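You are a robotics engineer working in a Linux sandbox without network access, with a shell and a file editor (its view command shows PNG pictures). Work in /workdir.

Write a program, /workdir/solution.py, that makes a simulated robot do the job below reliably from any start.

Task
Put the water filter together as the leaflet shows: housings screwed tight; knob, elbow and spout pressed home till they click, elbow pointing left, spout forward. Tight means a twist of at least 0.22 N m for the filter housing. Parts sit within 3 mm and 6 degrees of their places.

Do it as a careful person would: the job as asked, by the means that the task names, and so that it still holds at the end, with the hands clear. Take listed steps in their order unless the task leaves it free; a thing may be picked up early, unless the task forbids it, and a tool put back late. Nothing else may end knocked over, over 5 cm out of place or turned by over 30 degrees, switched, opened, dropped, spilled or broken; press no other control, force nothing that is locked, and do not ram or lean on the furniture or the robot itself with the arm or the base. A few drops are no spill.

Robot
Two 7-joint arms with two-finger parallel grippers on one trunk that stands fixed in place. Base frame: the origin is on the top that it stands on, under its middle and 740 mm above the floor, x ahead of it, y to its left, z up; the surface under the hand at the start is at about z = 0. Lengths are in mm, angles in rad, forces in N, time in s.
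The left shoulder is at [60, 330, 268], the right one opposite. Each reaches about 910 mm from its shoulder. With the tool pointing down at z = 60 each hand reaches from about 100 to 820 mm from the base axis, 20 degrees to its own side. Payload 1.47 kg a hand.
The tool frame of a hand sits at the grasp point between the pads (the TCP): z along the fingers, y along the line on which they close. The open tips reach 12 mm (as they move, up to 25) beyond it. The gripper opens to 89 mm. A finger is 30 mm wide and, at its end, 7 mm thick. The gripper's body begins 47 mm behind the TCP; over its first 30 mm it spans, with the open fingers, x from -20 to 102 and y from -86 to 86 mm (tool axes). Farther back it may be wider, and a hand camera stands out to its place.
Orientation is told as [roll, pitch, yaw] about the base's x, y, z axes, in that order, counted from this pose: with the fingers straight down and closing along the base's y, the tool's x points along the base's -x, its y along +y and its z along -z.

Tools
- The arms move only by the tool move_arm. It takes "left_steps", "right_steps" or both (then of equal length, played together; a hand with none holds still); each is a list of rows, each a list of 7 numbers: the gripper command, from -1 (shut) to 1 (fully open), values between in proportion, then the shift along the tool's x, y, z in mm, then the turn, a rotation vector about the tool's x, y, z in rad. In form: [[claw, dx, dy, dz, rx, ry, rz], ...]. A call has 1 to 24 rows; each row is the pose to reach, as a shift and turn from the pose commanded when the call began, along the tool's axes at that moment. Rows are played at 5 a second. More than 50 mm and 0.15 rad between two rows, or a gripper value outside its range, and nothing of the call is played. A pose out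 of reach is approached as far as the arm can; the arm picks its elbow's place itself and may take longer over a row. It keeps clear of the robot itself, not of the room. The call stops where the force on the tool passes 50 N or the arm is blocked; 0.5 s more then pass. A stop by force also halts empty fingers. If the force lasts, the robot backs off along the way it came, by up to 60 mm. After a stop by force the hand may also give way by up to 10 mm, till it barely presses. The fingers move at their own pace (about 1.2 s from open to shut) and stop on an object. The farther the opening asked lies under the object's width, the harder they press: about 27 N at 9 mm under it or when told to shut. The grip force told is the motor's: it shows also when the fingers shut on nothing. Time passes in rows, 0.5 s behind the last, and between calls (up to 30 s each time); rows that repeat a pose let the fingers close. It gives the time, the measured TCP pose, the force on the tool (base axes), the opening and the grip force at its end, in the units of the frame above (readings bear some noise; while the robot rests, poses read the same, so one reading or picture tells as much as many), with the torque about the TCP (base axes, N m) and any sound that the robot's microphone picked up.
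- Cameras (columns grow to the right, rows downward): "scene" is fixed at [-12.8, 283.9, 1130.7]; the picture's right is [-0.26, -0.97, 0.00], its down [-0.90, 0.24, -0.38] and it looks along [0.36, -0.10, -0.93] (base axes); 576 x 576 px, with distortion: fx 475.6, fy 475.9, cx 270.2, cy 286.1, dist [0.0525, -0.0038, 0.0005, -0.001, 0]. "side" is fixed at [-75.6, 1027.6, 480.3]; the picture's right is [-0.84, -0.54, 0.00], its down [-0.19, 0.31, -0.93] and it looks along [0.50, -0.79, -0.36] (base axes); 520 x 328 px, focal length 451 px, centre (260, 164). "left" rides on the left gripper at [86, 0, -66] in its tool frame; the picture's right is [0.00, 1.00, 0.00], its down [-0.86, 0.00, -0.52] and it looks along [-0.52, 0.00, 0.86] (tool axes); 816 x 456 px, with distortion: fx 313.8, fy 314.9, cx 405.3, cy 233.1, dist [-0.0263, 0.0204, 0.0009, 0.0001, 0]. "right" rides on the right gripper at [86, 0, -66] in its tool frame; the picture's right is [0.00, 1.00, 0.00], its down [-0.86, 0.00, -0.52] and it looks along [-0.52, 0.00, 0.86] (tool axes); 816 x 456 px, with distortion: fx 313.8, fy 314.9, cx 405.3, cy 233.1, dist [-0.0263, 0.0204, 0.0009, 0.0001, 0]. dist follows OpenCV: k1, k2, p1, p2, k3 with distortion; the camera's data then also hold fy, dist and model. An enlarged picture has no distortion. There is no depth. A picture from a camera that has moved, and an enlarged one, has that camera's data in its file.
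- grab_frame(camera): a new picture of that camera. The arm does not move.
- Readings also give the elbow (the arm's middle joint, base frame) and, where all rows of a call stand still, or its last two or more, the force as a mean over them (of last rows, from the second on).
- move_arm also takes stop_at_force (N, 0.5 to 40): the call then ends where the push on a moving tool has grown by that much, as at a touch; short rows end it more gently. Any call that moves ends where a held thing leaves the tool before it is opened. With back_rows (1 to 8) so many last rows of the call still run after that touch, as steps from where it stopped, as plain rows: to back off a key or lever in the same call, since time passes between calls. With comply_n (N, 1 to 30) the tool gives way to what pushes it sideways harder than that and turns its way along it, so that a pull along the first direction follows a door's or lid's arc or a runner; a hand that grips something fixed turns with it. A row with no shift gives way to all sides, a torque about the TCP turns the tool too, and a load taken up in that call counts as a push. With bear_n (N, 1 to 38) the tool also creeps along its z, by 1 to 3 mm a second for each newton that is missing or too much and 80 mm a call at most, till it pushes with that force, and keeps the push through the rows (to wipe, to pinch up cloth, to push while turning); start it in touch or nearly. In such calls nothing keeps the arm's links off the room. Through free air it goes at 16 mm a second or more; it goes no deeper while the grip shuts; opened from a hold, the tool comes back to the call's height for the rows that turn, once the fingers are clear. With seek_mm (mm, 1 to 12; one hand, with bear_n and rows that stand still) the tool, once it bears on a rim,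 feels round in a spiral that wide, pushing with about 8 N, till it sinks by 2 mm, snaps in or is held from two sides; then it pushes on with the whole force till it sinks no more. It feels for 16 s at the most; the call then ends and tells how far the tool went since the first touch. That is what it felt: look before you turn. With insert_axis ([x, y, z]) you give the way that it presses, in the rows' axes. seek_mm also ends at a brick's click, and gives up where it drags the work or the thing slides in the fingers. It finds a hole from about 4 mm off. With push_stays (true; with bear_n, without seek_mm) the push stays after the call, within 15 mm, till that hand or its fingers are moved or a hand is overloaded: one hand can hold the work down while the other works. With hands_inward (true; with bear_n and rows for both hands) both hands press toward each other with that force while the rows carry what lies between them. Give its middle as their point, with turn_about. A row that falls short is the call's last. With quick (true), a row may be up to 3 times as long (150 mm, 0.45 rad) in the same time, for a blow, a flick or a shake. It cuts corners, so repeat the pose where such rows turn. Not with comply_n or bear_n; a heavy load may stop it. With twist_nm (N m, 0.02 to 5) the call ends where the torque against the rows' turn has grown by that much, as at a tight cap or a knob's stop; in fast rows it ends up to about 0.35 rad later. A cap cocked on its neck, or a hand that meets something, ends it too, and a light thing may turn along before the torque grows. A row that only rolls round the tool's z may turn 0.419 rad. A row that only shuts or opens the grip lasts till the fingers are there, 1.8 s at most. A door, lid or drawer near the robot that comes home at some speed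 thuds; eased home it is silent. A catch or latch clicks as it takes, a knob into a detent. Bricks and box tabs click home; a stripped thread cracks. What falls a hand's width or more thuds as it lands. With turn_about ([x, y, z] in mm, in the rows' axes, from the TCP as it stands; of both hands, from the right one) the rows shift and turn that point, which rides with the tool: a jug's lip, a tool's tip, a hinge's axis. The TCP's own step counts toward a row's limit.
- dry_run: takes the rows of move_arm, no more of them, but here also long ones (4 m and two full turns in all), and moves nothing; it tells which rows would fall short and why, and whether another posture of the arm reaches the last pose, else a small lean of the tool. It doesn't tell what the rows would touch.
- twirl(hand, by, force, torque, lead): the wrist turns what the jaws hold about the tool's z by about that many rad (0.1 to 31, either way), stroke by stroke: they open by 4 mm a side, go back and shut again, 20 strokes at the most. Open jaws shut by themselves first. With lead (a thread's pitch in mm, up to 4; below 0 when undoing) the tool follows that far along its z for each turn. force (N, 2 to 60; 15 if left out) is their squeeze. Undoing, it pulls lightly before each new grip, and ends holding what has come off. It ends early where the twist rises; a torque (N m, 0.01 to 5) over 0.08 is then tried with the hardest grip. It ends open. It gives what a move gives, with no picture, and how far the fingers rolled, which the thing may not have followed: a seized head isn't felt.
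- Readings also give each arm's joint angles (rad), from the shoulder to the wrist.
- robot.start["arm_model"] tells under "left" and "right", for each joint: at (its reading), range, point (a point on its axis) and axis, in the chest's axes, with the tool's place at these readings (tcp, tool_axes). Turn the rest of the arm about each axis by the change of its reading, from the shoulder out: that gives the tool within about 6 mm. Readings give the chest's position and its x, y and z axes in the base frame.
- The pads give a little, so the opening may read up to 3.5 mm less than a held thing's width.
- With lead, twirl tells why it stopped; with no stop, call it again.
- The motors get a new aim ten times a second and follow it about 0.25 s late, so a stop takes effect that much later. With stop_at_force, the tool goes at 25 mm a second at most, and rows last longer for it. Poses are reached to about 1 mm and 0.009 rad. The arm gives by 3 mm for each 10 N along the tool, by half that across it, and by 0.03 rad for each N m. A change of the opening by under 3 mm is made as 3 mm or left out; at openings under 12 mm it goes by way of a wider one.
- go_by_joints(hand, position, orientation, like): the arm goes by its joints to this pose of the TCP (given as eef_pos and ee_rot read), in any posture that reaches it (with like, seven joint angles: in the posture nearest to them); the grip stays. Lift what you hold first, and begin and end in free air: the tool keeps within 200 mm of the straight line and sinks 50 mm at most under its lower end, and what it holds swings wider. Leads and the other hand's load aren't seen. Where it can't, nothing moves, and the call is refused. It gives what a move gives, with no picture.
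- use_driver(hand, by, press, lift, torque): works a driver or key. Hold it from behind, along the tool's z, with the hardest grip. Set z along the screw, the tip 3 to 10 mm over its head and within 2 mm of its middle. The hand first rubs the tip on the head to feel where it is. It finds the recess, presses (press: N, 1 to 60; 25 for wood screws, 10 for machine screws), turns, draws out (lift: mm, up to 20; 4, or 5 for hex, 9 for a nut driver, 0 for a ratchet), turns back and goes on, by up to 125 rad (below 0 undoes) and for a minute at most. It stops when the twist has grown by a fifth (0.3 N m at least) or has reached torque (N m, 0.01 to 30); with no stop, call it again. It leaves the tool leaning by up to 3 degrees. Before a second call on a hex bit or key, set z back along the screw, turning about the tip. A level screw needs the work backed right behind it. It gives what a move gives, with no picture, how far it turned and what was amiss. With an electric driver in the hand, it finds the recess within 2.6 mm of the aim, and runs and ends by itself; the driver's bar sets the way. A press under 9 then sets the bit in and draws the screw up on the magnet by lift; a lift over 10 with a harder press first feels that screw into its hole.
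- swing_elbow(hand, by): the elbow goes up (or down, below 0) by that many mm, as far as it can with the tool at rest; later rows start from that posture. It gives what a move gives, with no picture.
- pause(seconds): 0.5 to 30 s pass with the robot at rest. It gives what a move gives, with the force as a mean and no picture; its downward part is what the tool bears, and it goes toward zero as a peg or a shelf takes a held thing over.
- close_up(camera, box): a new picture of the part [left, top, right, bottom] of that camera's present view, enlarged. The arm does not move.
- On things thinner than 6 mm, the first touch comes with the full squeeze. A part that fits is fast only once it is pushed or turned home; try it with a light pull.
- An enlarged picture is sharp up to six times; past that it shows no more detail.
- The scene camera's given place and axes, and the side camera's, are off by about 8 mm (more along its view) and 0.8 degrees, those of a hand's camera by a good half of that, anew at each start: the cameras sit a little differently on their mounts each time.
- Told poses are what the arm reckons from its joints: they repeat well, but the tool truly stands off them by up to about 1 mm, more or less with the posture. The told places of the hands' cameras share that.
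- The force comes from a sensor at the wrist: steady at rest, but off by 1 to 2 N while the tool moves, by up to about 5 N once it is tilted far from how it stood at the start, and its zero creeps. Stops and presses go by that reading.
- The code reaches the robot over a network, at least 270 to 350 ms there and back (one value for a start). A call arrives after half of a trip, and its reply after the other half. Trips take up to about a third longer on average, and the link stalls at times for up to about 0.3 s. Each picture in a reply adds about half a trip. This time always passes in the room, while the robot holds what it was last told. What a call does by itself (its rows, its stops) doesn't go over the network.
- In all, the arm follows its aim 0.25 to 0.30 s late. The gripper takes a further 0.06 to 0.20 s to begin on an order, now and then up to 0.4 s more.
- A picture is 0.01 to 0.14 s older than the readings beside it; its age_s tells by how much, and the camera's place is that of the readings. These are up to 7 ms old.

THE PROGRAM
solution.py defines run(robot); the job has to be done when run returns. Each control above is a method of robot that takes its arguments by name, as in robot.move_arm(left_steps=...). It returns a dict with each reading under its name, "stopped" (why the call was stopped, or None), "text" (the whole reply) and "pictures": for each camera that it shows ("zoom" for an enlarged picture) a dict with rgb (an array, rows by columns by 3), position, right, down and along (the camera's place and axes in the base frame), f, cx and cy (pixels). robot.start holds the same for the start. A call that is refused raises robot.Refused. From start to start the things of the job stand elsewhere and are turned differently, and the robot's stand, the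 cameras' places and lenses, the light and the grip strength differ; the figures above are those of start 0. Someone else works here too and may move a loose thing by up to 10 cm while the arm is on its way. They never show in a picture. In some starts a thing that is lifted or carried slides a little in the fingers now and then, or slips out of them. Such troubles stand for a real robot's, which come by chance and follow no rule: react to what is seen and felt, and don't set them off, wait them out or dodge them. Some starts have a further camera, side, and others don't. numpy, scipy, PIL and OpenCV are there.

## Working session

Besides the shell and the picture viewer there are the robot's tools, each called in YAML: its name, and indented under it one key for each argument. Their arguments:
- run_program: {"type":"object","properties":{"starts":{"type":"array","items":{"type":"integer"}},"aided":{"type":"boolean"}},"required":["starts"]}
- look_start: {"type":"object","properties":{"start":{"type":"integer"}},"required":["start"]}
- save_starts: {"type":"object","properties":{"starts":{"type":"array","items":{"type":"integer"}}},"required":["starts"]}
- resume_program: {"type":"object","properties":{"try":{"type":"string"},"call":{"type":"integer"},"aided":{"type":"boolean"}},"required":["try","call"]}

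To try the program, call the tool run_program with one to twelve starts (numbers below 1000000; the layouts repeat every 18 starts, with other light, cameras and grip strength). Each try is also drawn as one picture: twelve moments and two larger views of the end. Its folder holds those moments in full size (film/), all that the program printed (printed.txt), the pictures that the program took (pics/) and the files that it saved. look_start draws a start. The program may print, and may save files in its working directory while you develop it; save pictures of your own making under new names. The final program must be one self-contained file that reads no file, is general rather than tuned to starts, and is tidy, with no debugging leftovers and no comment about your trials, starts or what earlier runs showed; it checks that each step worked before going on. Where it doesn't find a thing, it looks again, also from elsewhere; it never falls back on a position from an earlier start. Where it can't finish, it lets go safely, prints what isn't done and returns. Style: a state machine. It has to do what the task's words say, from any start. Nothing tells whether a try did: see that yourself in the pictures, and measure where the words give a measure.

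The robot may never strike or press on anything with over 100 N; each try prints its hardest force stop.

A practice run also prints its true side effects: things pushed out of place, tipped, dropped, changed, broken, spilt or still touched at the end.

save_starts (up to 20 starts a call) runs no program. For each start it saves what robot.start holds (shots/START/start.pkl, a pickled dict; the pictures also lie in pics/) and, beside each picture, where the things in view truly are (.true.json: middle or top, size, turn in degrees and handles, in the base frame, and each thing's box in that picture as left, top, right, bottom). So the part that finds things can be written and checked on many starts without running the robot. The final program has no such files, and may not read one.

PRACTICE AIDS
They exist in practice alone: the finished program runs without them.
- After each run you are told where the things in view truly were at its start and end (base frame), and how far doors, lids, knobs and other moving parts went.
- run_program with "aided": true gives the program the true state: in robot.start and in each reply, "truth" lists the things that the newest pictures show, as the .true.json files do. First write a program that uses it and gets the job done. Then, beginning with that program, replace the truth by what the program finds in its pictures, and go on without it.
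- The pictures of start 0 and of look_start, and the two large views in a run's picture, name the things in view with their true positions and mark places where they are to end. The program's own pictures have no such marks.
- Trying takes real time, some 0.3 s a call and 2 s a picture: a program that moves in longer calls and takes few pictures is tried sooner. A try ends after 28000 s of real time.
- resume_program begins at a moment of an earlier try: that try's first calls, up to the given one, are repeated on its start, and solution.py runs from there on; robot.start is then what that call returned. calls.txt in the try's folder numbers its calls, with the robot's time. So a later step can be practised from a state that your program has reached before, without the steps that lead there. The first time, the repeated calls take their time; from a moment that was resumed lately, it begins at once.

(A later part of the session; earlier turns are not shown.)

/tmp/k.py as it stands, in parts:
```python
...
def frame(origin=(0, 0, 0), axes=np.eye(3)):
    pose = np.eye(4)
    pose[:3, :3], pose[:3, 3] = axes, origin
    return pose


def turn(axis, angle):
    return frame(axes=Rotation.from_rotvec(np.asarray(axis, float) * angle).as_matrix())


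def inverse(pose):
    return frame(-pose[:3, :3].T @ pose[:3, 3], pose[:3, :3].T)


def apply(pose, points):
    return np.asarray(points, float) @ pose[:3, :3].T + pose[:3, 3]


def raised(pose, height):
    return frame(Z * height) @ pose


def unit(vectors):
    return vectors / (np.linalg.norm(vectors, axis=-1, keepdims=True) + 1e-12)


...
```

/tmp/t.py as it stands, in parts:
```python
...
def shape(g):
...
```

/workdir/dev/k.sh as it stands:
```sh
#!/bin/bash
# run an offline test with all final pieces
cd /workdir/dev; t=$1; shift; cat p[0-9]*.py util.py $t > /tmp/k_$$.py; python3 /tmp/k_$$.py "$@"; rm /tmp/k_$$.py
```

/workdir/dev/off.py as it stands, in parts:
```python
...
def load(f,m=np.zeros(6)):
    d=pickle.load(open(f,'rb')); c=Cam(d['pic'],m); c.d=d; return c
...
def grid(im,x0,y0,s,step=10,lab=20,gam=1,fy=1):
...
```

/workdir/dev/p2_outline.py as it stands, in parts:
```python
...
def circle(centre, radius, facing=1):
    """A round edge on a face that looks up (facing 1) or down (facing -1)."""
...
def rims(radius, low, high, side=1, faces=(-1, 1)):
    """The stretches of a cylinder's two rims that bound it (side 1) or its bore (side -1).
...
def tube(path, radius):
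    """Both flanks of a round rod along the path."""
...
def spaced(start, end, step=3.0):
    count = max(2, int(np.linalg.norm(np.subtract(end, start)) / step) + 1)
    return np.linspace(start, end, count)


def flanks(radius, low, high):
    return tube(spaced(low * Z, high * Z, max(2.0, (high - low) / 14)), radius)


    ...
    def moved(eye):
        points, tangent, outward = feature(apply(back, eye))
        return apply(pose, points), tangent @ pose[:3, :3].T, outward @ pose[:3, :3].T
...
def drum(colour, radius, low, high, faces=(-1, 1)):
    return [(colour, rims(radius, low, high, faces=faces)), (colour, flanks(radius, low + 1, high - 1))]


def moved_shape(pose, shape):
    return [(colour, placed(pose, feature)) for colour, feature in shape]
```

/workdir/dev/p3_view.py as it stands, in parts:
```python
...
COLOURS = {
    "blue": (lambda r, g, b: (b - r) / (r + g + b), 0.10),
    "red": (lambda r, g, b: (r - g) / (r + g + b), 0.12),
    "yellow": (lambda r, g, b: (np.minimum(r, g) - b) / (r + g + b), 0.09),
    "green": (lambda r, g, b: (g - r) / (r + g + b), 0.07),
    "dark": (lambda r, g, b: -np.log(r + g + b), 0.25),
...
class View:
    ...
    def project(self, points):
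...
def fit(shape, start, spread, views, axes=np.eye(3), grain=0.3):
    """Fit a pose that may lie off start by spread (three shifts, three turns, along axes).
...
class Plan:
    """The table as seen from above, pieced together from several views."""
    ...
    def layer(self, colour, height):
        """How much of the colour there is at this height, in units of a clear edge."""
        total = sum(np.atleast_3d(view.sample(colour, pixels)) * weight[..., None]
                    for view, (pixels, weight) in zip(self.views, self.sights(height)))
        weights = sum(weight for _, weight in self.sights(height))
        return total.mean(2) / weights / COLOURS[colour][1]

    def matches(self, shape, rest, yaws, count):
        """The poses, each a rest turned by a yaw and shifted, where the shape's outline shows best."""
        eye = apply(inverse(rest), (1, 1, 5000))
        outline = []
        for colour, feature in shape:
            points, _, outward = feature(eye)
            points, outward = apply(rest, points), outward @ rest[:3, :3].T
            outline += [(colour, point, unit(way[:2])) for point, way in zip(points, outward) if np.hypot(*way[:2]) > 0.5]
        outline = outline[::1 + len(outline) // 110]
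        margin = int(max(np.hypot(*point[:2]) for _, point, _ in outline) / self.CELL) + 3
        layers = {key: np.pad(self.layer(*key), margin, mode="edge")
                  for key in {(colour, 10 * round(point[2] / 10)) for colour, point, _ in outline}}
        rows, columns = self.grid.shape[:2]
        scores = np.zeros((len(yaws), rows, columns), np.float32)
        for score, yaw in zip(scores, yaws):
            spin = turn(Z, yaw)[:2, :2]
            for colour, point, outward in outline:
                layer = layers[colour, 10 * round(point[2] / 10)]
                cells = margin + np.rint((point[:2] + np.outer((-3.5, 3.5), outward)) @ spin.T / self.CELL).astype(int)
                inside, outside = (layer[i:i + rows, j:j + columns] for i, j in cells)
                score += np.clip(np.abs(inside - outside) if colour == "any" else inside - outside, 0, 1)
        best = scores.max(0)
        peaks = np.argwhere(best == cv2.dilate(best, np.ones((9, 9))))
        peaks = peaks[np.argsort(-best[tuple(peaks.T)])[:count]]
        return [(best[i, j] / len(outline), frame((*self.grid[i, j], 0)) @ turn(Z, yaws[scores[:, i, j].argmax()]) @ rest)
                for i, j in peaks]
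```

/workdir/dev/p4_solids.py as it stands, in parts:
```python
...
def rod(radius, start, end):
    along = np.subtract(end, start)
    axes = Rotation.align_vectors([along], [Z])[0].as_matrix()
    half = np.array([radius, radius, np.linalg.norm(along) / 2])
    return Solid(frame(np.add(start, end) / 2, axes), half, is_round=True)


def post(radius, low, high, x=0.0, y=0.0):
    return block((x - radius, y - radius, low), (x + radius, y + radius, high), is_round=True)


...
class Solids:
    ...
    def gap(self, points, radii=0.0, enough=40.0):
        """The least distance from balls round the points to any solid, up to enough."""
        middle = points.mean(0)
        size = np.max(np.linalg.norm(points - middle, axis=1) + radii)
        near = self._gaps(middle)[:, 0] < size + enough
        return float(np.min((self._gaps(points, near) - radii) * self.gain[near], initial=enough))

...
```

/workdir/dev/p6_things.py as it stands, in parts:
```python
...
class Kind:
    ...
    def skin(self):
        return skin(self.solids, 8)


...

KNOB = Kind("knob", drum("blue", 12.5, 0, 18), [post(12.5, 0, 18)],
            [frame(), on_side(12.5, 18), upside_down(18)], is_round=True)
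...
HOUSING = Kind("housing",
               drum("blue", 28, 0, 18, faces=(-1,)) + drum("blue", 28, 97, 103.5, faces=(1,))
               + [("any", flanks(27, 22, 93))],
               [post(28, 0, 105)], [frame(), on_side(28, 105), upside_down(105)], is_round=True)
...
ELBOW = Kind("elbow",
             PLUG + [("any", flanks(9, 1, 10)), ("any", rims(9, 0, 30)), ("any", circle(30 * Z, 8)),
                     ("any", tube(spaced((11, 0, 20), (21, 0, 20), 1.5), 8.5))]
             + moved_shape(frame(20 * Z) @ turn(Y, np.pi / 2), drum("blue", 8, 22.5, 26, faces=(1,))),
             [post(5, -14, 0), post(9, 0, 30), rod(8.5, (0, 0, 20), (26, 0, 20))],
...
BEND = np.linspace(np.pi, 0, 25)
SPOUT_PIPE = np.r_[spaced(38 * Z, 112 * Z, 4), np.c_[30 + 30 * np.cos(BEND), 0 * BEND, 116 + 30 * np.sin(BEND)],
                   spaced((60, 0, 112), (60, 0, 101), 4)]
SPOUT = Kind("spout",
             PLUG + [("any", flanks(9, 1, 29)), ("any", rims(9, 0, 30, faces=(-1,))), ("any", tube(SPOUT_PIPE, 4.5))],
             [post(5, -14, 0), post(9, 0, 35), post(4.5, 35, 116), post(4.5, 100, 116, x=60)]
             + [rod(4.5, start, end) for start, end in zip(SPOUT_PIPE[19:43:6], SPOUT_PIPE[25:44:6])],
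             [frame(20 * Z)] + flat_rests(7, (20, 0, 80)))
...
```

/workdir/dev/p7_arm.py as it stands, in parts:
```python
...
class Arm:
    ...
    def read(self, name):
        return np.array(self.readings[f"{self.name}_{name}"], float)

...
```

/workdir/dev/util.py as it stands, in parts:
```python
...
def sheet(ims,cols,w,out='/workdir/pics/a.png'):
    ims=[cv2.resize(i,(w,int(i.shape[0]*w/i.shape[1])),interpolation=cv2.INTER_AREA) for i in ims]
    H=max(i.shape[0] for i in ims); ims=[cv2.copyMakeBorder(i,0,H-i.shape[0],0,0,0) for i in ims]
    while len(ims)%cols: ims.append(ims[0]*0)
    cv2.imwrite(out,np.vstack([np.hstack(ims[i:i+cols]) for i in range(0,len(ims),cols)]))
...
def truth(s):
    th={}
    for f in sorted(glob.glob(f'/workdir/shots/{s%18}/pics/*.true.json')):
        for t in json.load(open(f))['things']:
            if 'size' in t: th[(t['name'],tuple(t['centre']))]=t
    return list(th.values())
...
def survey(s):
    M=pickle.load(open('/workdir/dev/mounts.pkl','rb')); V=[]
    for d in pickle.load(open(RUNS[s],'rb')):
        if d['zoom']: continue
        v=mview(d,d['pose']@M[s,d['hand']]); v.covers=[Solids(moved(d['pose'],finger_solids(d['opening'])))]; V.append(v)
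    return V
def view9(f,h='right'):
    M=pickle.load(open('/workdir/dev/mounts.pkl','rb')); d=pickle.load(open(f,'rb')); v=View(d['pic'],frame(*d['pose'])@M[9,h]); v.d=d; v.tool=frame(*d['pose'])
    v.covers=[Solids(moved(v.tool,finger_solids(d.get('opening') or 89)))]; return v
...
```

View /workdir/pics/a.png

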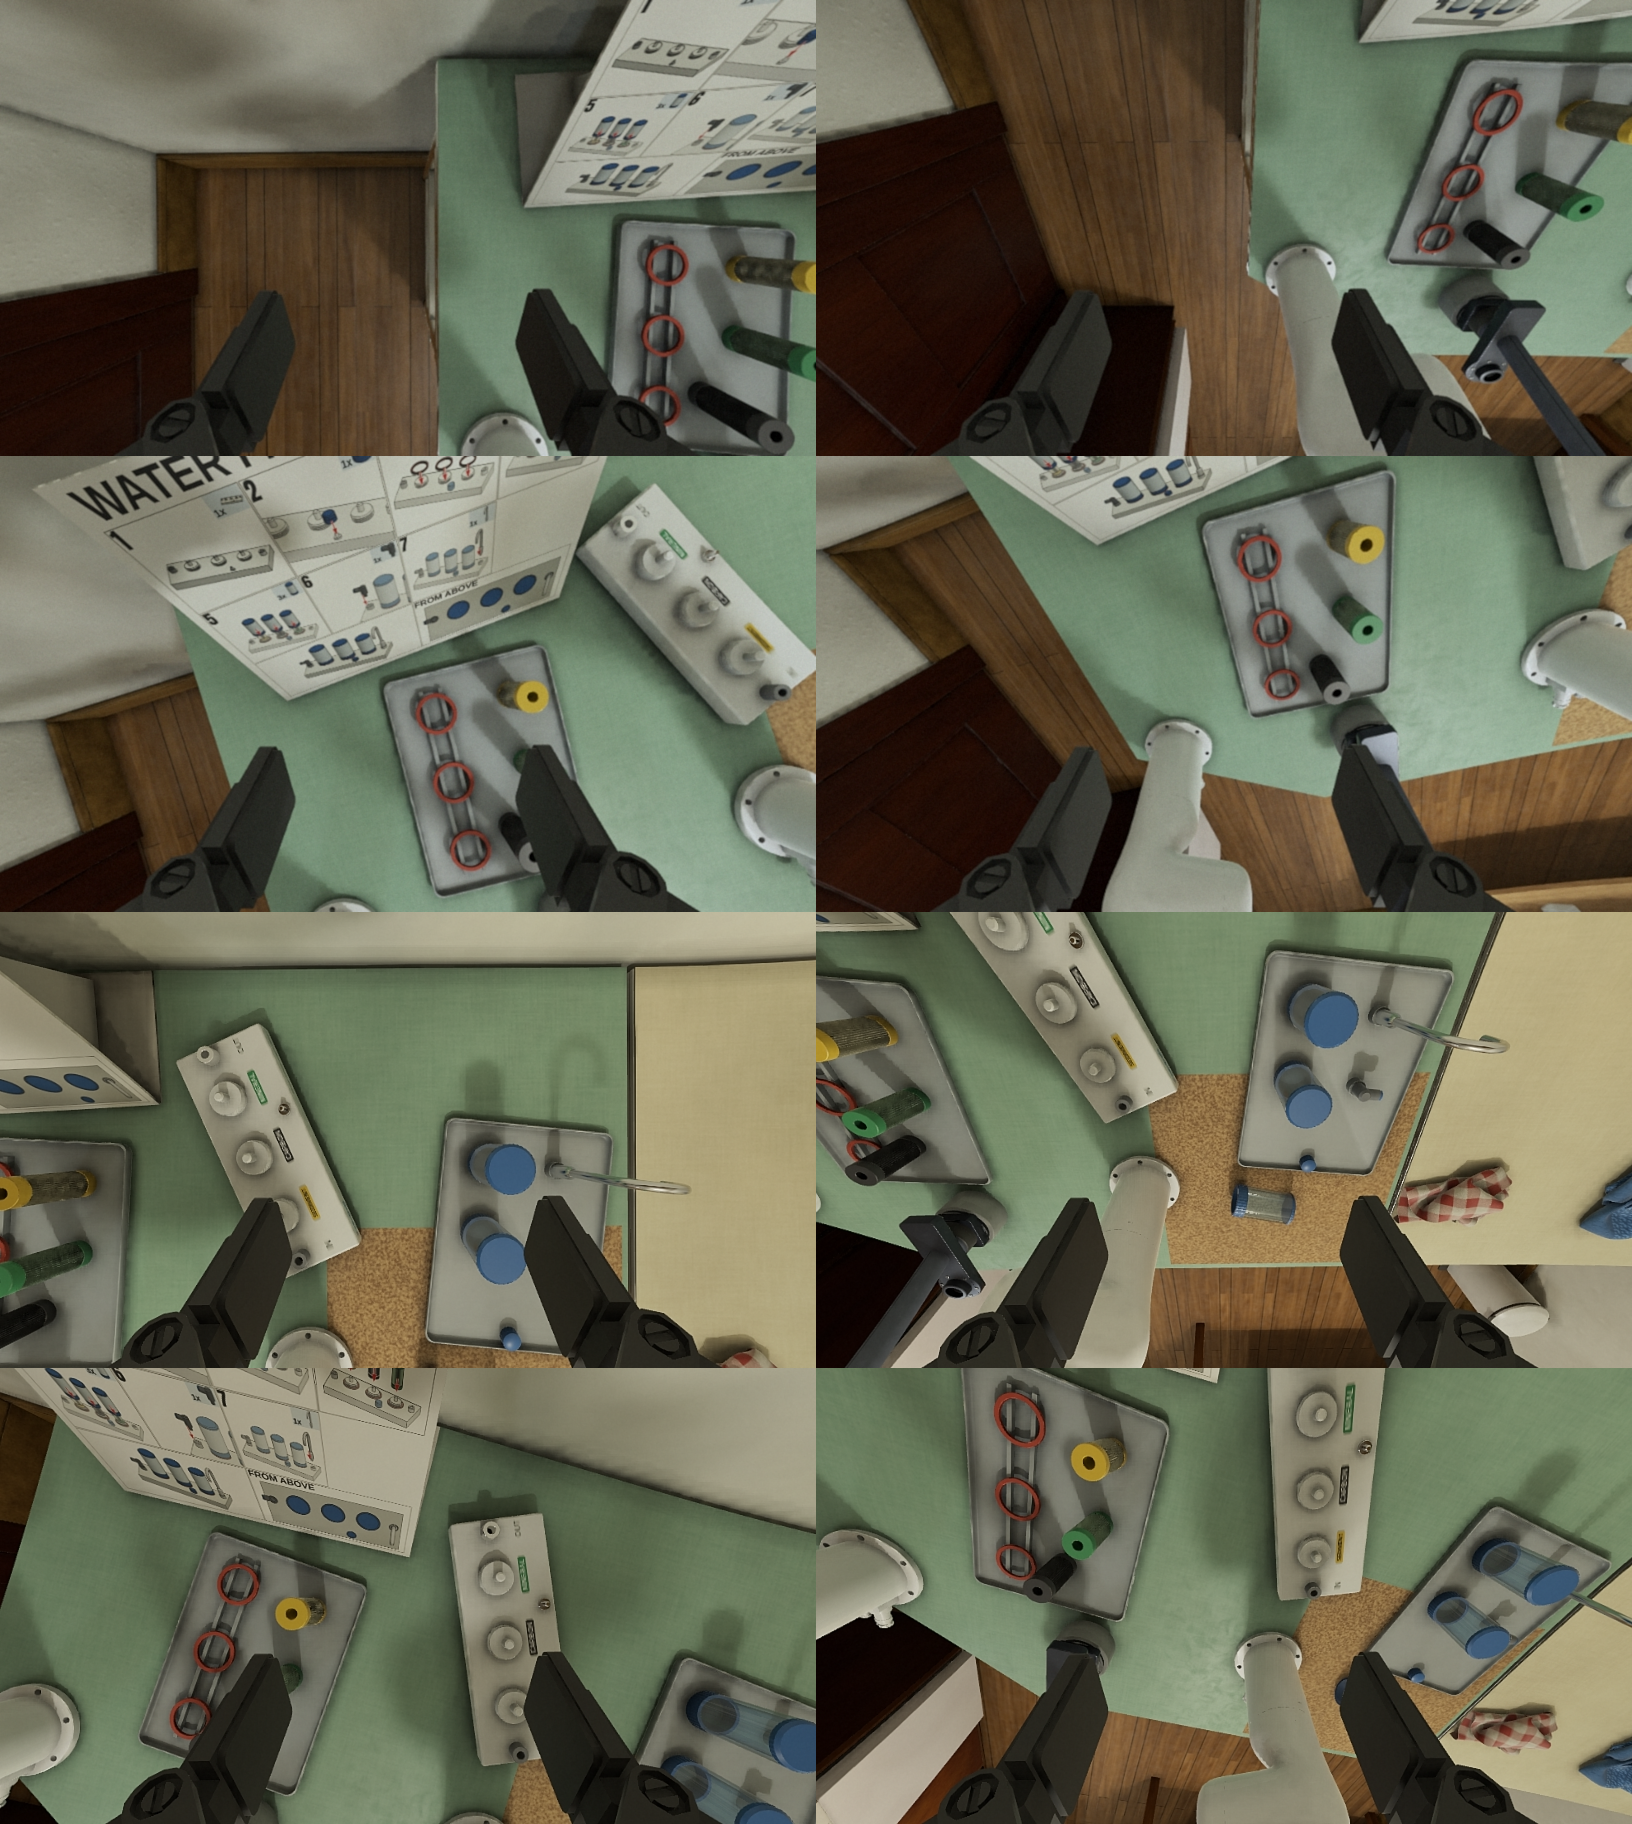

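```bash
cd /workdir; python3 - <<'E'
p='dev/p6_things.py'; s=open(p).read()
s=s.replace('drum("blue", 12.5, 0, 18), [post','drum("blue", 12.5, 0, 15.5), [post')
s=s.replace('''drum("blue", 28, 0, 18, faces=(-1,)) + drum("blue", 28, 97, 103.5, faces=(1,))
               + [("any", flanks(27, 22, 93))]''','''drum("blue", 28, 0, 20.5, faces=(-1,)) + drum("blue", 28, 97.75, 103, faces=(1,))
               + [("any", flanks(28, 24, 93))]''')
s=s.replace('''PLUG + [("any", flanks(9, 1, 10)), ("any", rims(9, 0, 30)), ("any", circle(30 * Z, 8)),
                     ("any", tube(spaced((11, 0, 20), (21, 0, 20), 1.5), 8.5))]
             + moved_shape(frame(20 * Z) @ turn(Y, np.pi / 2), drum("blue", 8, 22.5, 26, faces=(1,))),''','''PLUG + [("any", flanks(9, 1, 10)), ("any", rims(9, 0, 27.25)), ("any", circle(30 * Z, 7)),
                     ("any", tube(spaced((11, 0, 20), (21, 0, 20), 1.5), 8))]
             + moved_shape(frame(20 * Z) @ turn(Y, np.pi / 2), drum("blue", 7, 22.5, 26, faces=(1,))),''')
s=s.replace('116 + 30 * np.sin','115 + 30 * np.sin').replace('spaced(38 * Z, 112 * Z, 4)','spaced(38 * Z, 111 * Z, 4)').replace('spaced((60, 0, 112), (60, 0, 101), 4)','spaced((60, 0, 111), (60, 0, 102), 4)')
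s=s.replace('''("any", flanks(9, 1, 29)), ("any", rims(9, 0, 30, faces=(-1,))), ("any", tube(SPOUT_PIPE, 4.5))]''','''("any", flanks(9, 1, 27)), ("any", rims(9, 0, 28, faces=(-1,))), ("any", tube(SPOUT_PIPE, 5))]''')
s=s.replace('post(4.5, 35, 116), post(4.5, 100, 116, x=60)','post(5, 35, 116), post(5, 100, 116, x=60)').replace('rod(4.5, start','rod(5, start')
open(p,'w').write(s)
E
ls runs/008_start9 runs/009_start9 runs/010_start9 runs/011_start9 runs/012_start9 runs/013_start9 | tr '\n' ' '; python3 - <<'E'
import json,glob
th={}
for f in sorted(glob.glob('/workdir/shots/1/pics/*.true.json')):
    for t in json.load(open(f))['things']: th[t['name']]=t
for t in th.values(): print({k:v for k,v in t.items() if k!='box'})
E
```

```text
runs/008_start9: b0.pkl b0.png b0green.pkl b0green.png b0in.pkl b0in.png b0mid.pkl b0mid.png b0out.pkl b0out.png b0stem.pkl b0stem.png b0yellow.pkl b0yellow.png b1.pkl b1.png b1green.pkl b1green.png b1in.pkl b1in.png b1mid.pkl b1mid.png b1out.pkl b1out.png b1stem.pkl b1stem.png b1yellow.pkl b1yellow.png b2.pkl b2.png b2green.pkl b2green.png b2in.pkl b2in.png b2mid.pkl b2mid.png b2out.pkl b2out.png b2stem.pkl b2stem.png b2yellow.pkl b2yellow.png b3.pkl b3.png b3green.pkl b3green.png b3in.pkl b3in.png b3mid.pkl b3mid.png b3out.pkl b3out.png b3stem.pkl b3stem.png b3yellow.pkl b3yellow.png b4.pkl b4.png b4green.pkl b4green.png b4in.pkl b4in.png b4mid.pkl b4mid.png b4out.pkl b4out.png b4stem.pkl b4stem.png b4yellow.pkl b4yellow.png calls.txt film film.png p0.pkl p0.png p0elbow.pkl p0elbow.png p0hous.pkl p0hous.png p0knob.pkl p0knob.png p0spout.pkl p0spout.png p0spoutf.pkl p0spoutf.png p1.pkl p1.png p1elbow.pkl p1elbow.png p1hous.pkl p1hous.png p1knob.pkl p1knob.png p1spout.pkl p1spout.png p1spoutf.pkl p1spoutf.png p2.pkl p2.png p2elbow.pkl p2elbow.png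 p2hous.pkl p2hous.png p2knob.pkl p2knob.png p2spout.pkl p2spout.png p2spoutf.pkl p2spoutf.png pics printed.txt solution.py  runs/009_start9: calls.txt carth.pkl carth.png film film.png knobh.pkl knobh.png pics printed.txt seal48.pkl seal48.png seal52.pkl seal52.png seal56.pkl seal56.png seal60.pkl seal60.png seald.pkl seald.png sealh.pkl sealh.png solution.py  runs/010_start9: calls.txt carth.pkl carth.png film film.png pics printed.txt seald0.pkl seald0.png seald50.pkl seald50.png seald54.pkl seald54.png sealh0.pkl sealh0.png sealh50.pkl sealh50.png sealh54.pkl sealh54.png seall0.pkl seall0.png seall50.pkl seall50.png seall54.pkl seall54.png solution.py  runs/011_start9: calls.txt carth.pkl carth.png film film.png hh.pkl hh.png hh2.pkl hh2.png hh3.pkl hh3.png ht0.pkl ht0.png ht1.pkl ht1.png ht2.pkl ht2.png ht3.pkl ht3.png pics printed.txt solution.py  runs/012_start9: calls.txt film film.png pics printed.txt solution.py  runs/013_start9: calls.txt el0.pkl el0.png el1.pkl el1.png el2.pkl el2.png el3.pkl el3.png film film.png pics printed.txt solution.py sp0.pkl sp0.png sp1.pkl sp1.png sp2.pkl sp2.png sp3.pkl sp3.png {'name': 'water filter base', 'centre': [375.0, -284.0, 31.0], 'size': [330.0, 126.0, 62.0], 'yaw': 24.0, 'tilt': 0, 'foot_top_z': [0.0, 62.0]}
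{'name': 'rubber seal', 'centre': [340.0, 102.0, 15.0], 'size': [58.0, 58.0, 5.0], 'yaw': -3.0, 'tilt': 0, 'foot_top_z': [12.0, 17.0]}
{'name': 'sediment cartridge', 'centre': [333.0, -8.0, 47.0], 'size': [38.0, 38.0, 86.0], 'yaw': -3.0, 'tilt': 0, 'foot_top_z': [4.0, 90.0]}
{'name': 'carbon cartridge', 'centre': [152.0, 46.0, 47.0], 'size': [38.0, 38.0, 86.0], 'yaw': -108.0, 'tilt': 0, 'foot_top_z': [4.0, 90.0]}
{'name': 'mineral cartridge', 'centre': [233.0, -2.0, 47.0], 'size': [38.0, 38.0, 86.0], 'yaw': -3.0, 'tilt': 0, 'foot_top_z': [4.0, 90.0]}
{'name': 'filter housing', 'centre': [357.0, -587.0, 57.0], 'size': [56.0, 56.0, 105.0], 'yaw': -6.0, 'tilt': 0, 'foot_top_z': [4.0, 109.0]}
{'name': 'filter spout', 'centre': [344.0, -712.0, 88.0], 'size': [18.0, 74.0, 165.0], 'yaw': -6.0, 'tilt': 2, 'foot_top_z': [4.0, 172.0]}
{'name': 'inlet elbow', 'centre': [247.0, -679.0, 28.0], 'size': [35.0, 18.0, 44.0], 'yaw': 84.0, 'tilt': 0, 'foot_top_z': [6.0, 50.0]}
{'name': 'flow knob', 'centre': [109.0, -617.0, 13.0], 'size': [25.0, 25.0, 18.0], 'yaw': 92.0, 'tilt': 0, 'foot_top_z': [4.0, 22.0]}
{'name': 'water filter leaflet', 'centre': [530.0, 97.0, 133.0], 'size': [420.0, 193.0, 265.0], 'yaw': -87.0, 'tilt': 0, 'foot_top_z': [0.0, 265.0]}
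{'name': 'cartridge tray', 'centre': [237.0, 53.0, 6.0], 'size': [240.0, 320.0, 12.0], 'yaw': -93.0, 'tilt': 0, 'foot_top_z': [0.0, 12.0]}
{'name': 'checked napkin', 'centre': [30.0, -919.0, 17.0], 'corners': [[49.0, -808.0, 2.0], [-30.0, -808.0, 3.0], [3.0, -995.0, 3.0], [98.0, -957.0, 11.0]], 'top_z': 54.0, 'own_corners': [[-23.0, -916.0, 25.0], [39.0, -1007.0, 3.0], [6.0, -961.0, 32.0], [-30.0, -808.0, 3.0]], 'lies_open': 0.19}
```

```bash
cd /workdir; cat > dev/t8.py <<'E'
fs=['009_start9/carth','009_start9/knobh','010_start9/sealh0','010_start9/seall50','010_start9/seald50','011_start9/hh','011_start9/hh2','011_start9/ht1','013_start9/el1','013_start9/el2','013_start9/sp1','013_start9/sp2']
ims=[]
for f in fs:
    v=view9('/workdir/runs/'+f+'.pkl'); ims.append(v.rgb[:,:,::-1].copy()); cv2.putText(ims[-1],f,(10,30),0,1,(0,255,255),2); print(f,v.tool[:3,3],v.focal,v.d.get('opening'))
sheet(ims,3,560)
E
dev/k.sh t8.py
```

```text
009_start9/carth [504.8 -23.2 161.1] [313.8 314.9] 20.1
009_start9/knobh [445.7  20.9  89.8] [313.8 314.9] 24.8
010_start9/sealh0 [446.7 -42.1  89.9] [313.8 314.9] 10.6
010_start9/seall50 [504.9 -22.1  55.1] [313.8 314.9] 50.2
010_start9/seald50 [504.1 -22.  100.3] [313.8 314.9] 66.0
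011_start9/hh [425.1 -49.8 236.4] [313.8 314.9] 56.1
011_start9/hh2 [424.5 -49.2 157.1] [313.8 314.9] 56.1
011_start9/ht1 [425.  -50.  136.2] [313.8 314.9] 70.0
013_start9/el1 [ 326.1 -317.   259.3] [313.8 314.9] 18.2
013_start9/el2 [643.7  23.7 104.5] [313.8 314.9] 18.2
013_start9/sp1 [ 425.9 -313.   340.7] [313.8 314.9] 9.9
013_start9/sp2 [365.1 -69.6 200.4] [313.8 314.9] 9.9
```

View /workdir/pics/a.png

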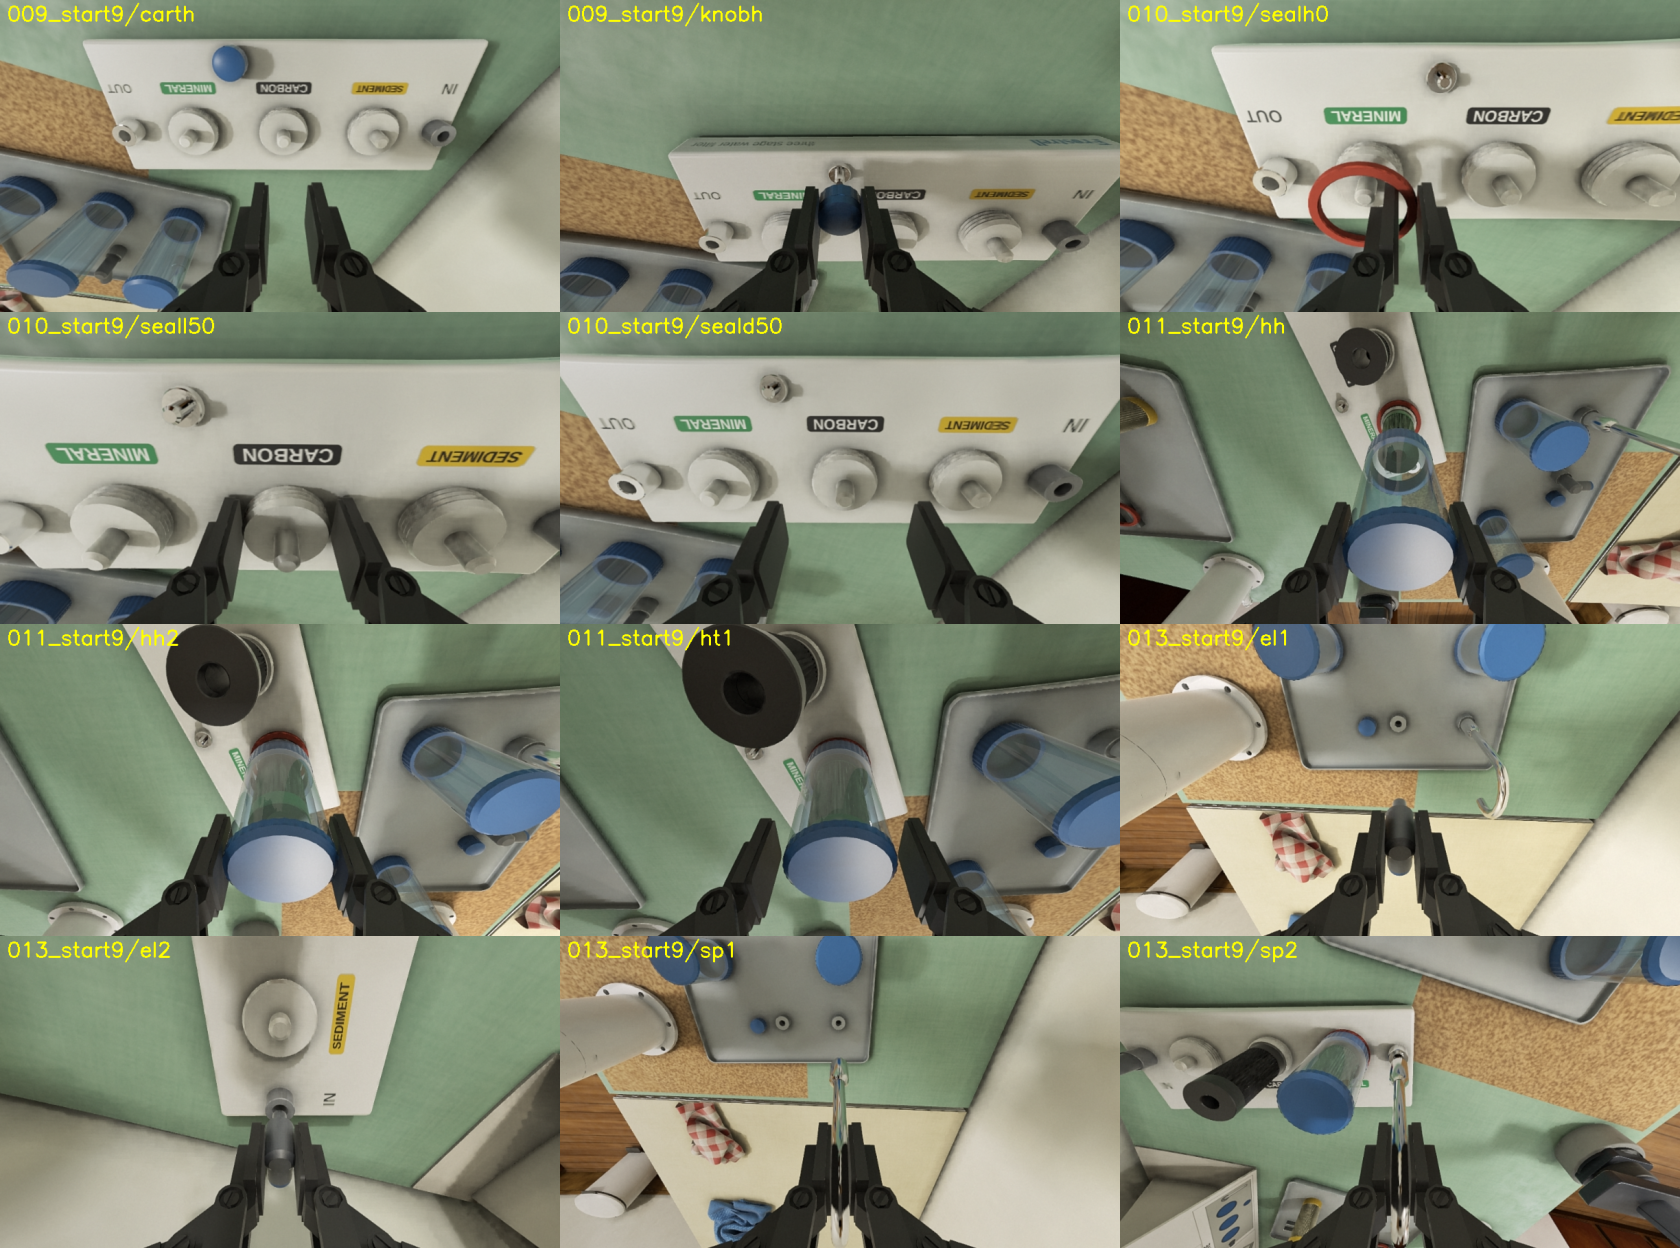

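```bash
cd /workdir; cat > dev/t8.py <<'E'
ims=[]
for s in (1,9,6):
    V=survey(s)
    for i in (1,5,7):
        v=V[i]; im=v.rgb[:,:,::-1].copy()
        S=[post(50,0,60),post(55,60,165),rod(25,(-20,0,100),(-200,0,600))]+[post(65,0,270,60,y) for y in (330,-330)]
        for p in v.project(skin(S,15)): cv2.circle(im,(int(p[0]),int(p[1])),1,(0,255,255),-1)
        ims.append(im)
sheet(ims,3,640)
E
dev/k.sh t8.py
```

```text
(no output)
```

View /workdir/pics/a.png

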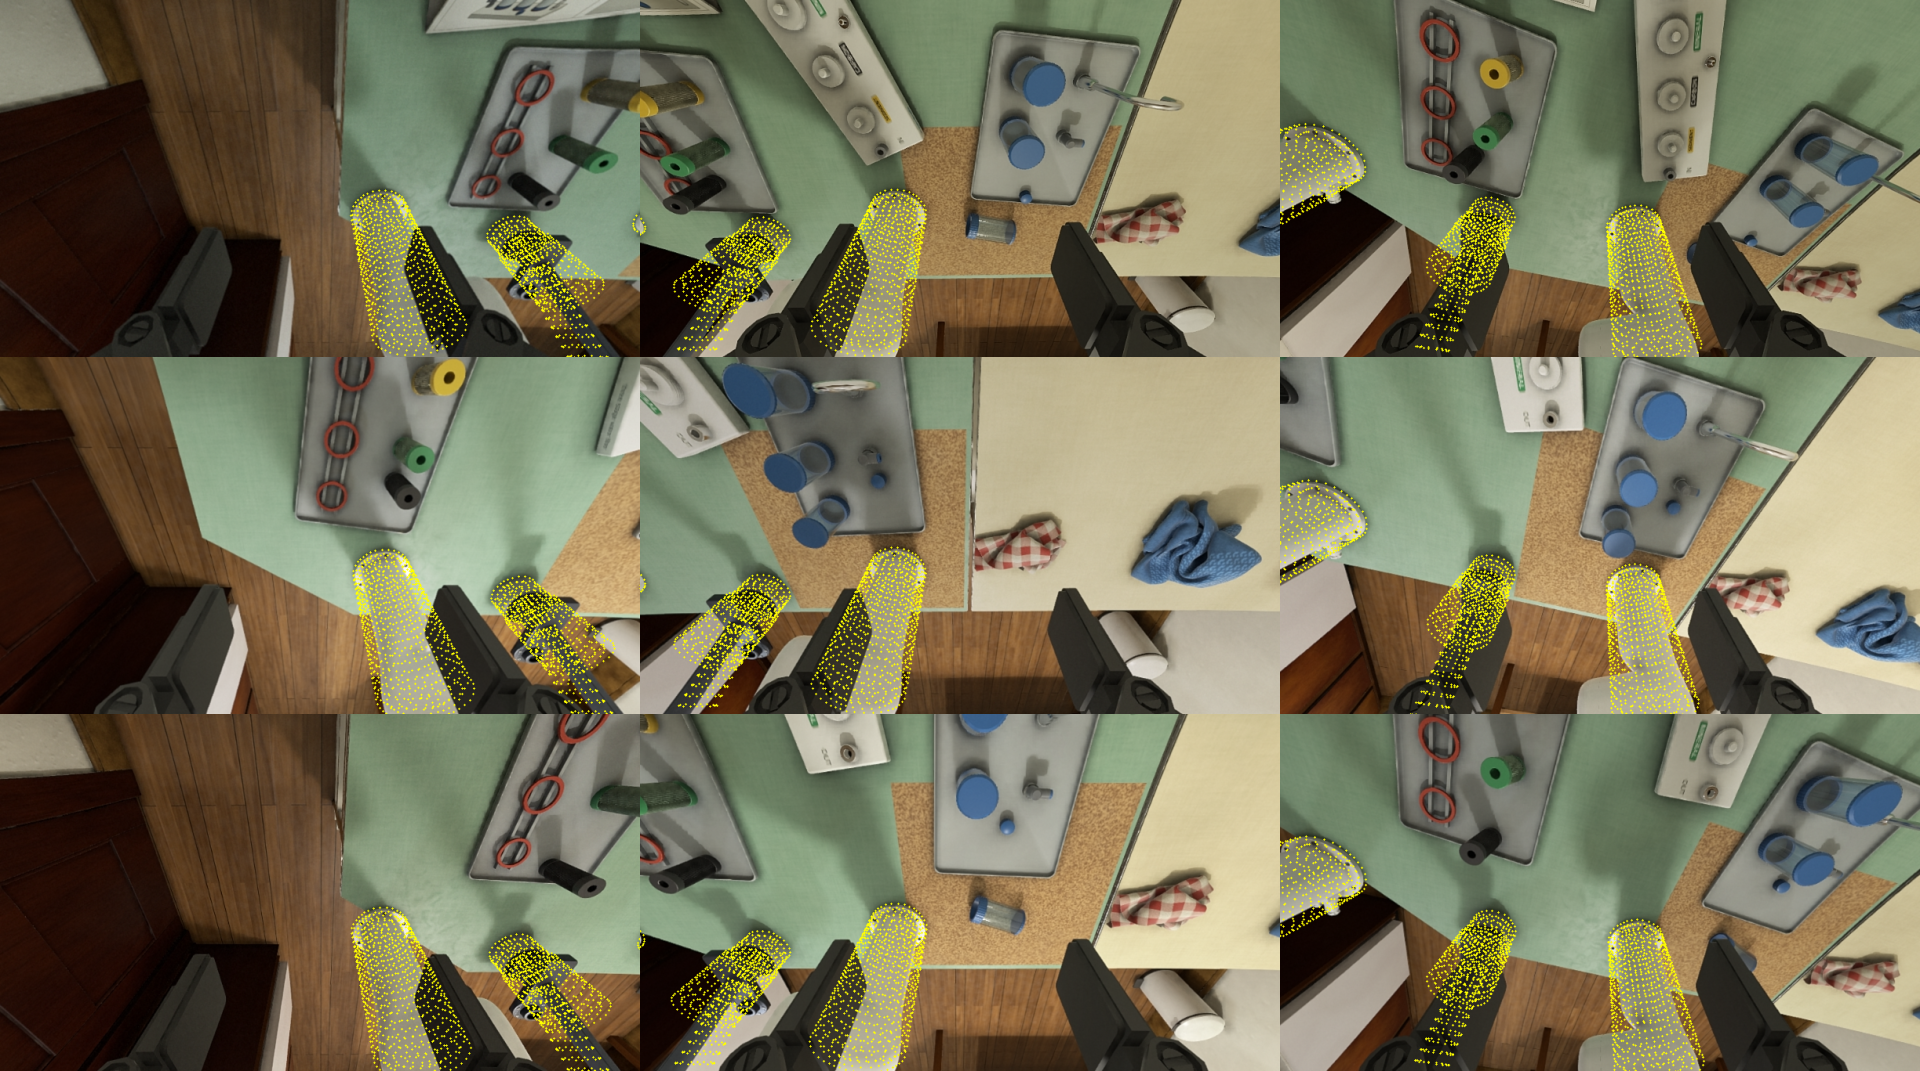

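```bash
cd /workdir; cat > dev/t9.py <<'E'
STAND=[post(62,0,170),rod(30,(-20,0,100),(-200,0,600))]+[post(70,0,330,60,y) for y in (330,-330)]
Y_=lambda n,r=2*np.pi: np.arange(n)*r/n
for s in map(int,sys.argv[1:]):
    V=survey(s); T=truth(s); t0=time.time()
    for v in V: v.covers.append(Solids(STAND))
    P=Plan(V,(-100,-850),(800,700)); print('==',s)
    def show(k,rest,yaws,n,key,sp=(6,6,5,.03,.03,.12)):
        t=time.time(); m=P.matches(k.shape,rest,yaws,n); c=(k.skin.min(0)+k.skin.max(0))/2; t1=time.time()
        out=[]
        for sc,p in m:
            r=fit(k.shape,p,sp,V,grain=.9)
            d=min([np.linalg.norm(apply(r.pose,c)-q['centre']) for q in T if key in q['name']]+[999]); out.append('%.2f/%.2f/%d@%d'%(sc,r.support,r.count,d))
        print(k.name[:7],'%.1f+%.1fs'%(t1-t,time.time()-t1),*out)
    show(BASE,frame(),Y_(120),3,'base',(5,5,2,.003,.003,.04)); show(TRAY,frame(),Y_(60,np.pi),4,'tray',(5,5,2,.003,.003,.04)); show(LEAFLET,frame(),np.radians([-4,-2,0,2,4]),3,'leaflet',(5,5,2,.003,.003,.04))
    for r,y in zip(HOUSING.rests,([0],Y_(36),[0])): show(HOUSING,raised(r,3),y,4,'filter housing')
    for n,k in CARTRIDGES.items(): show(k,frame(3*Z),[0],5,n)
    show(SEAL,frame(10*Z),[0],5,'seal'); show(KNOB,frame(3*Z),[0],6,'knob'); show(ELBOW,ELBOW.rests[0],Y_(24),8,'elbow',(6,6,5,.03,.03,.25)); show(SPOUT,SPOUT.rests[0],Y_(36),6,'spout')
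E
dev/k.sh t9.py 1 9 6
```

```text
== 1
base 2.7+1.1s 0.92/0.76/1642@1 0.55/0.24/733@400 0.54/0.20/601@402
tray 0.6+0.2s 1.00/0.89/300@682 0.98/0.65/463@2 0.59/0.40/103@677 0.58/0.44/292@38
leaflet 2.3+0.1s 0.84/0.64/219@96 0.69/0.43/69@567 0.57/0.73/76@671
housing 0.1+0.3s 0.79/0.34/54@999 0.77/0.65/349@1 0.77/0.66/280@0 0.64/0.16/36@91
housing 0.2+0.4s 0.74/0.70/112@7 0.52/0.10/52@32 0.52/0.16/71@27 0.52/0.16/91@26
housing 0.0+0.3s 0.79/0.57/307@4 0.79/0.32/50@999 0.76/0.65/275@4 0.74/0.20/43@88
sedimen 0.0+0.5s 0.91/0.65/592@1 0.57/0.11/57@123 0.56/0.07/40@114 0.55/0.13/64@125 0.54/0.21/40@575
carbon  0.0+0.3s 0.77/0.31/84@544 0.71/0.14/53@470 0.70/0.19/36@670 0.68/0.23/115@319 0.67/0.26/63@778
mineral 0.0+0.5s 0.93/0.61/512@2 0.68/0.22/184@155 0.64/0.24/69@800 0.63/0.26/40@620 0.63/0.30/55@649
seal 0.1+0.3s 0.90/0.78/424@1 0.80/0.77/459@1 0.75/0.68/330@2 0.27/0.17/94@50 0.26/0.12/73@51
knob 0.0+0.2s 0.84/0.92/90@0 0.82/0.42/27@155 0.80/0.22/34@741 0.78/0.33/18@124 0.78/0.19/29@678 0.75/0.19/30@696
elbow 0.2+0.7s 0.90/0.44/206@902 0.90/0.28/97@770 0.90/0.48/222@924 0.89/0.29/84@134 0.88/0.39/166@889 0.88/0.41/169@893 0.87/0.46/131@137 0.87/0.53/65@265
spout 2.3+0.4s 1.00/0.58/99@999 1.00/0.57/102@999 1.00/0.59/108@999 1.00/0.62/112@999 1.00/0.61/110@999 1.00/0.64/115@999
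== 9
base 2.8+0.8s 0.90/0.77/1642@1 0.58/0.25/486@470 0.53/0.34/338@639
tray 0.7+0.2s 0.98/0.59/322@2 0.95/0.65/322@5 0.61/0.26/139@26 0.60/0.27/140@42
leaflet 2.5+0.1s 0.80/0.76/139@97 0.73/0.02/2@830 0.71/0.00/0@808
housing 0.1+0.5s 0.81/0.53/364@1 0.78/0.56/431@1 0.77/0.52/372@1 0.61/0.19/65@292
housing 0.3+0.4s 0.59/0.21/74@576 0.58/0.21/77@333 0.55/0.32/107@296 0.51/0.16/77@666
housing 0.0+0.5s 0.93/0.55/381@5 0.87/0.61/472@4 0.80/0.53/377@4 0.72/0.26/41@896
sedimen 0.1+0.6s 0.82/0.68/473@1 0.58/0.09/36@99 0.53/0.30/174@157 0.52/0.18/60@239 0.51/0.14/47@874
carbon  0.0+0.5s 0.81/0.63/359@1 0.77/0.16/54@283 0.72/0.18/76@848 0.70/0.18/61@284 0.69/0.24/93@961
mineral 0.0+0.5s 0.86/0.70/414@3 0.71/0.28/163@147 0.70/0.25/140@114 0.66/0.19/75@881 0.64/0.31/88@856
seal 0.0+0.2s 0.94/0.76/275@2 0.92/0.75/305@2 0.91/0.85/225@3 0.36/0.14/28@982 0.35/0.14/38@999
knob 0.0+0.2s 0.99/0.75/142@1 0.84/0.20/16@770 0.84/0.34/32@723 0.82/0.24/26@676 0.71/0.26/46@765 0.71/0.48/46@229
elbow 0.3+0.6s 0.91/0.37/74@923 0.90/0.51/103@936 0.89/0.29/58@900 0.88/0.47/182@751 0.88/0.48/103@897 0.87/0.37/184@745 0.87/0.43/90@369 0.87/0.44/132@767
spout 2.2+0.8s 1.00/0.30/203@236 1.00/0.26/148@256 1.00/0.26/165@244 1.00/0.29/191@240 1.00/0.26/165@248 1.00/0.21/82@167
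== 6
base 2.7+0.8s 0.82/0.72/1082@1 0.54/0.28/415@405 0.53/0.22/574@423
tray 0.6+0.2s 0.98/0.68/267@3 0.93/0.72/476@3 0.61/0.24/95@66 0.61/0.43/277@39
leaflet 2.1+0.1s 0.73/0.62/138@97 0.72/0.01/1@630 0.67/0.51/66@514
housing 0.1+0.3s 0.91/0.67/344@3 0.88/0.54/263@0 0.78/0.29/49@999 0.67/0.11/65@597
housing 0.2+0.4s 0.75/0.59/170@8 0.57/0.19/97@546 0.52/0.10/57@31 0.50/0.17/90@42
housing 0.0+0.3s 0.97/0.68/341@5 0.89/0.53/264@4 0.78/0.30/51@999 0.73/0.15/55@75
sedimen 0.0+0.4s 0.93/0.64/321@2 0.61/0.14/67@76 0.58/0.12/57@88 0.56/0.14/12@526 0.54/0.16/22@543
carbon  0.0+0.5s 0.75/0.67/559@2 0.73/0.27/105@525 0.69/0.18/75@522 0.68/0.65/578@130 0.68/0.19/85@329
mineral 0.0+0.5s 0.94/0.73/655@2 0.73/0.34/194@148 0.72/0.33/279@111 0.65/0.11/62@115 0.65/0.30/42@653
seal 0.0+0.3s 0.95/0.88/487@1 0.90/0.85/324@1 0.83/0.89/519@1 0.28/0.17/80@49 0.27/0.18/98@50
knob 0.0+0.2s 1.00/0.77/108@3 0.81/0.11/16@697 0.80/0.22/35@652 0.79/0.44/37@202 0.77/0.25/25@156 0.72/0.00/0@715
elbow 0.2+0.6s 0.90/0.51/107@236 0.89/0.42/95@866 0.89/0.48/116@875 0.89/0.42/105@836 0.88/0.37/75@890 0.88/0.39/237@688 0.88/0.38/102@215 0.88/0.31/123@69
spout 2.0+0.4s 1.00/0.65/100@999 1.00/0.27/42@999 1.00/0.65/100@999 1.00/0.61/94@999 1.00/0.76/116@999 1.00/0.73/111@999
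```

```bash
cd /workdir; python3 - <<'E'
p='dev/p3_view.py'; s=open(p).read()
i=s.index('    def matches(self')
s=s[:i]+'''    def extent(self, colour):
        """The corners of the box round the wide stretches that have this colour."""
        amount = self.layer(colour, 0)
        mask = cv2.medianBlur((amount > 0.6 * np.percentile(amount, 90)).astype(np.uint8), 5)
        rows, columns = (np.flatnonzero(mask.sum(axis) * self.CELL > 100) for axis in (1, 0))
        return self.grid[rows[0], columns[0]], self.grid[rows[-1], columns[-1]]

    def matches(self, shape, rest, yaws):
        """Poses, each the rest turned by a yaw and shifted, where the shape's outline shows; the best first."""
        eye = apply(inverse(rest), (1, 1, 5000))
        outline = []
        for colour, feature in shape:
            points, _, outward = feature(eye)
            outline += [((colour, 10 * round(point[2] / 10)), point[:2], unit(way[:2]))
                        for point, way in zip(apply(rest, points), outward @ rest[:3, :3].T)
                        if np.hypot(*way[:2]) > 0.5]
        outline = outline[::1 + len(outline) // 110]
        margin = int(max(np.hypot(*point) for _, point, _ in outline) / self.CELL) + 3
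        layers = {key: np.pad(self.layer(*key), margin, mode="edge") for key in {key for key, _, _ in outline}}
        rows, columns = self.grid.shape[:2]
        scores = np.zeros((len(yaws), rows, columns), np.float32)
        for score, yaw in zip(scores, yaws):
            for key, point, (x, y) in outline:
                cross = (point + 3.5 * np.array([(-x, -y), (x, y), (-y, x), (y, -x)])) @ turn(Z, yaw)[:2, :2].T
                inside, outside, before, after = (layers[key][i:i + rows, j:j + columns]
                                                  for i, j in margin + np.rint(cross / self.CELL).astype(int))
                step = np.abs(inside - outside) if key[0] == "any" else inside - outside
                score += np.clip(step - np.abs(before - after), 0, 1)
        best = scores.max(0) / len(outline)
        peaks = np.argwhere(best == cv2.dilate(best, np.ones((9, 9))))
        for i, j in peaks[np.argsort(-best[tuple(peaks.T)])]:
            yield best[i, j], frame((*self.grid[i, j], 0)) @ turn(Z, yaws[scores[:, i, j].argmax()]) @ rest
'''
s=s.replace("return total.mean(2) / weights / COLOURS[colour][1]","return (total.mean(2) / weights / COLOURS[colour][1]).astype(np.float32)")
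open(p,'w').write(s)
E
cat > dev/t9.py <<'E'
STAND=[post(62,0,170),rod(30,(-20,0,100),(-200,0,600))]+[post(70,0,330,60,y) for y in (330,-330)]
Y_=lambda n,r=2*np.pi: np.arange(n)*r/n
for s in map(int,sys.argv[1:]):
    V=survey(s); T=truth(s); t0=time.time()
    for v in V: v.covers.append(Solids(STAND))
    lo,hi=Plan(V,(-150,-950),(900,950)).extent('green'); print('==',s,lo,hi,time.time()-t0)
    P=Plan(V,lo-10,hi+10); known=list(STAND)
    def show(k,rest,yaws,n,key,sp=(6,6,5,.03,.03,.12),keep=0):
        t=time.time(); c=(k.skin.min(0)+k.skin.max(0))/2; K=Solids(known)
        m=list(itertools.islice((x for x in P.matches(k.shape,rest,yaws) if keep or K.gap(apply(x[1],c)[None])>0),n));  t1=time.time()
        out=[]
        for i,(sc,p) in enumerate(m):
            r=fit(k.shape,p,sp,V,grain=.9)
            if i<keep:
                known.extend(moved(r.pose,k.solids))
                for v in V: v.covers.append(Solids(moved(r.pose,k.solids)))
            d=min([np.linalg.norm(apply(r.pose,c)-q['centre']) for q in T if key in q['name']]+[999]); out.append('%.2f/%.2f/%d@%d'%(sc,r.support,r.count,d))
        print(k.name[:7],'%.1f+%.1fs'%(t1-t,time.time()-t1),*out)
    show(LEAFLET,frame(),np.radians([-4,-2,0,2,4]),2,'leaflet',(5,5,2,.003,.003,.04),1);show(BASE,frame(),Y_(120),2,'base',(5,5,2,.003,.003,.04),1) 
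    show(CARTRIDGES['carbon'],frame(3*Z),[0],5,'carbon')
    show(ELBOW,ELBOW.rests[0],Y_(24),8,'elbow',(6,6,5,.03,.03,.25)); show(SPOUT,SPOUT.rests[0],Y_(36),6,'spout')
E
dev/k.sh t9.py 1 9 6 0 2 3 5 7
```

```text
Still running in the background as job /tmp/bash_jobs.1000/3aff9affecfe (pid 3269).
```

```bash
cat /tmp/bash_jobs.1000/3aff9affecfe/stdout /tmp/bash_jobs.1000/3aff9affecfe/stderr; uptime
```

```text
dev/k.sh: line 3:  3275 Killed                     python3 /tmp/k_$$.py "$@"
 17:45:18 up  1:56,  0 users,  load average: 3.16, 2.63, 1.41
```

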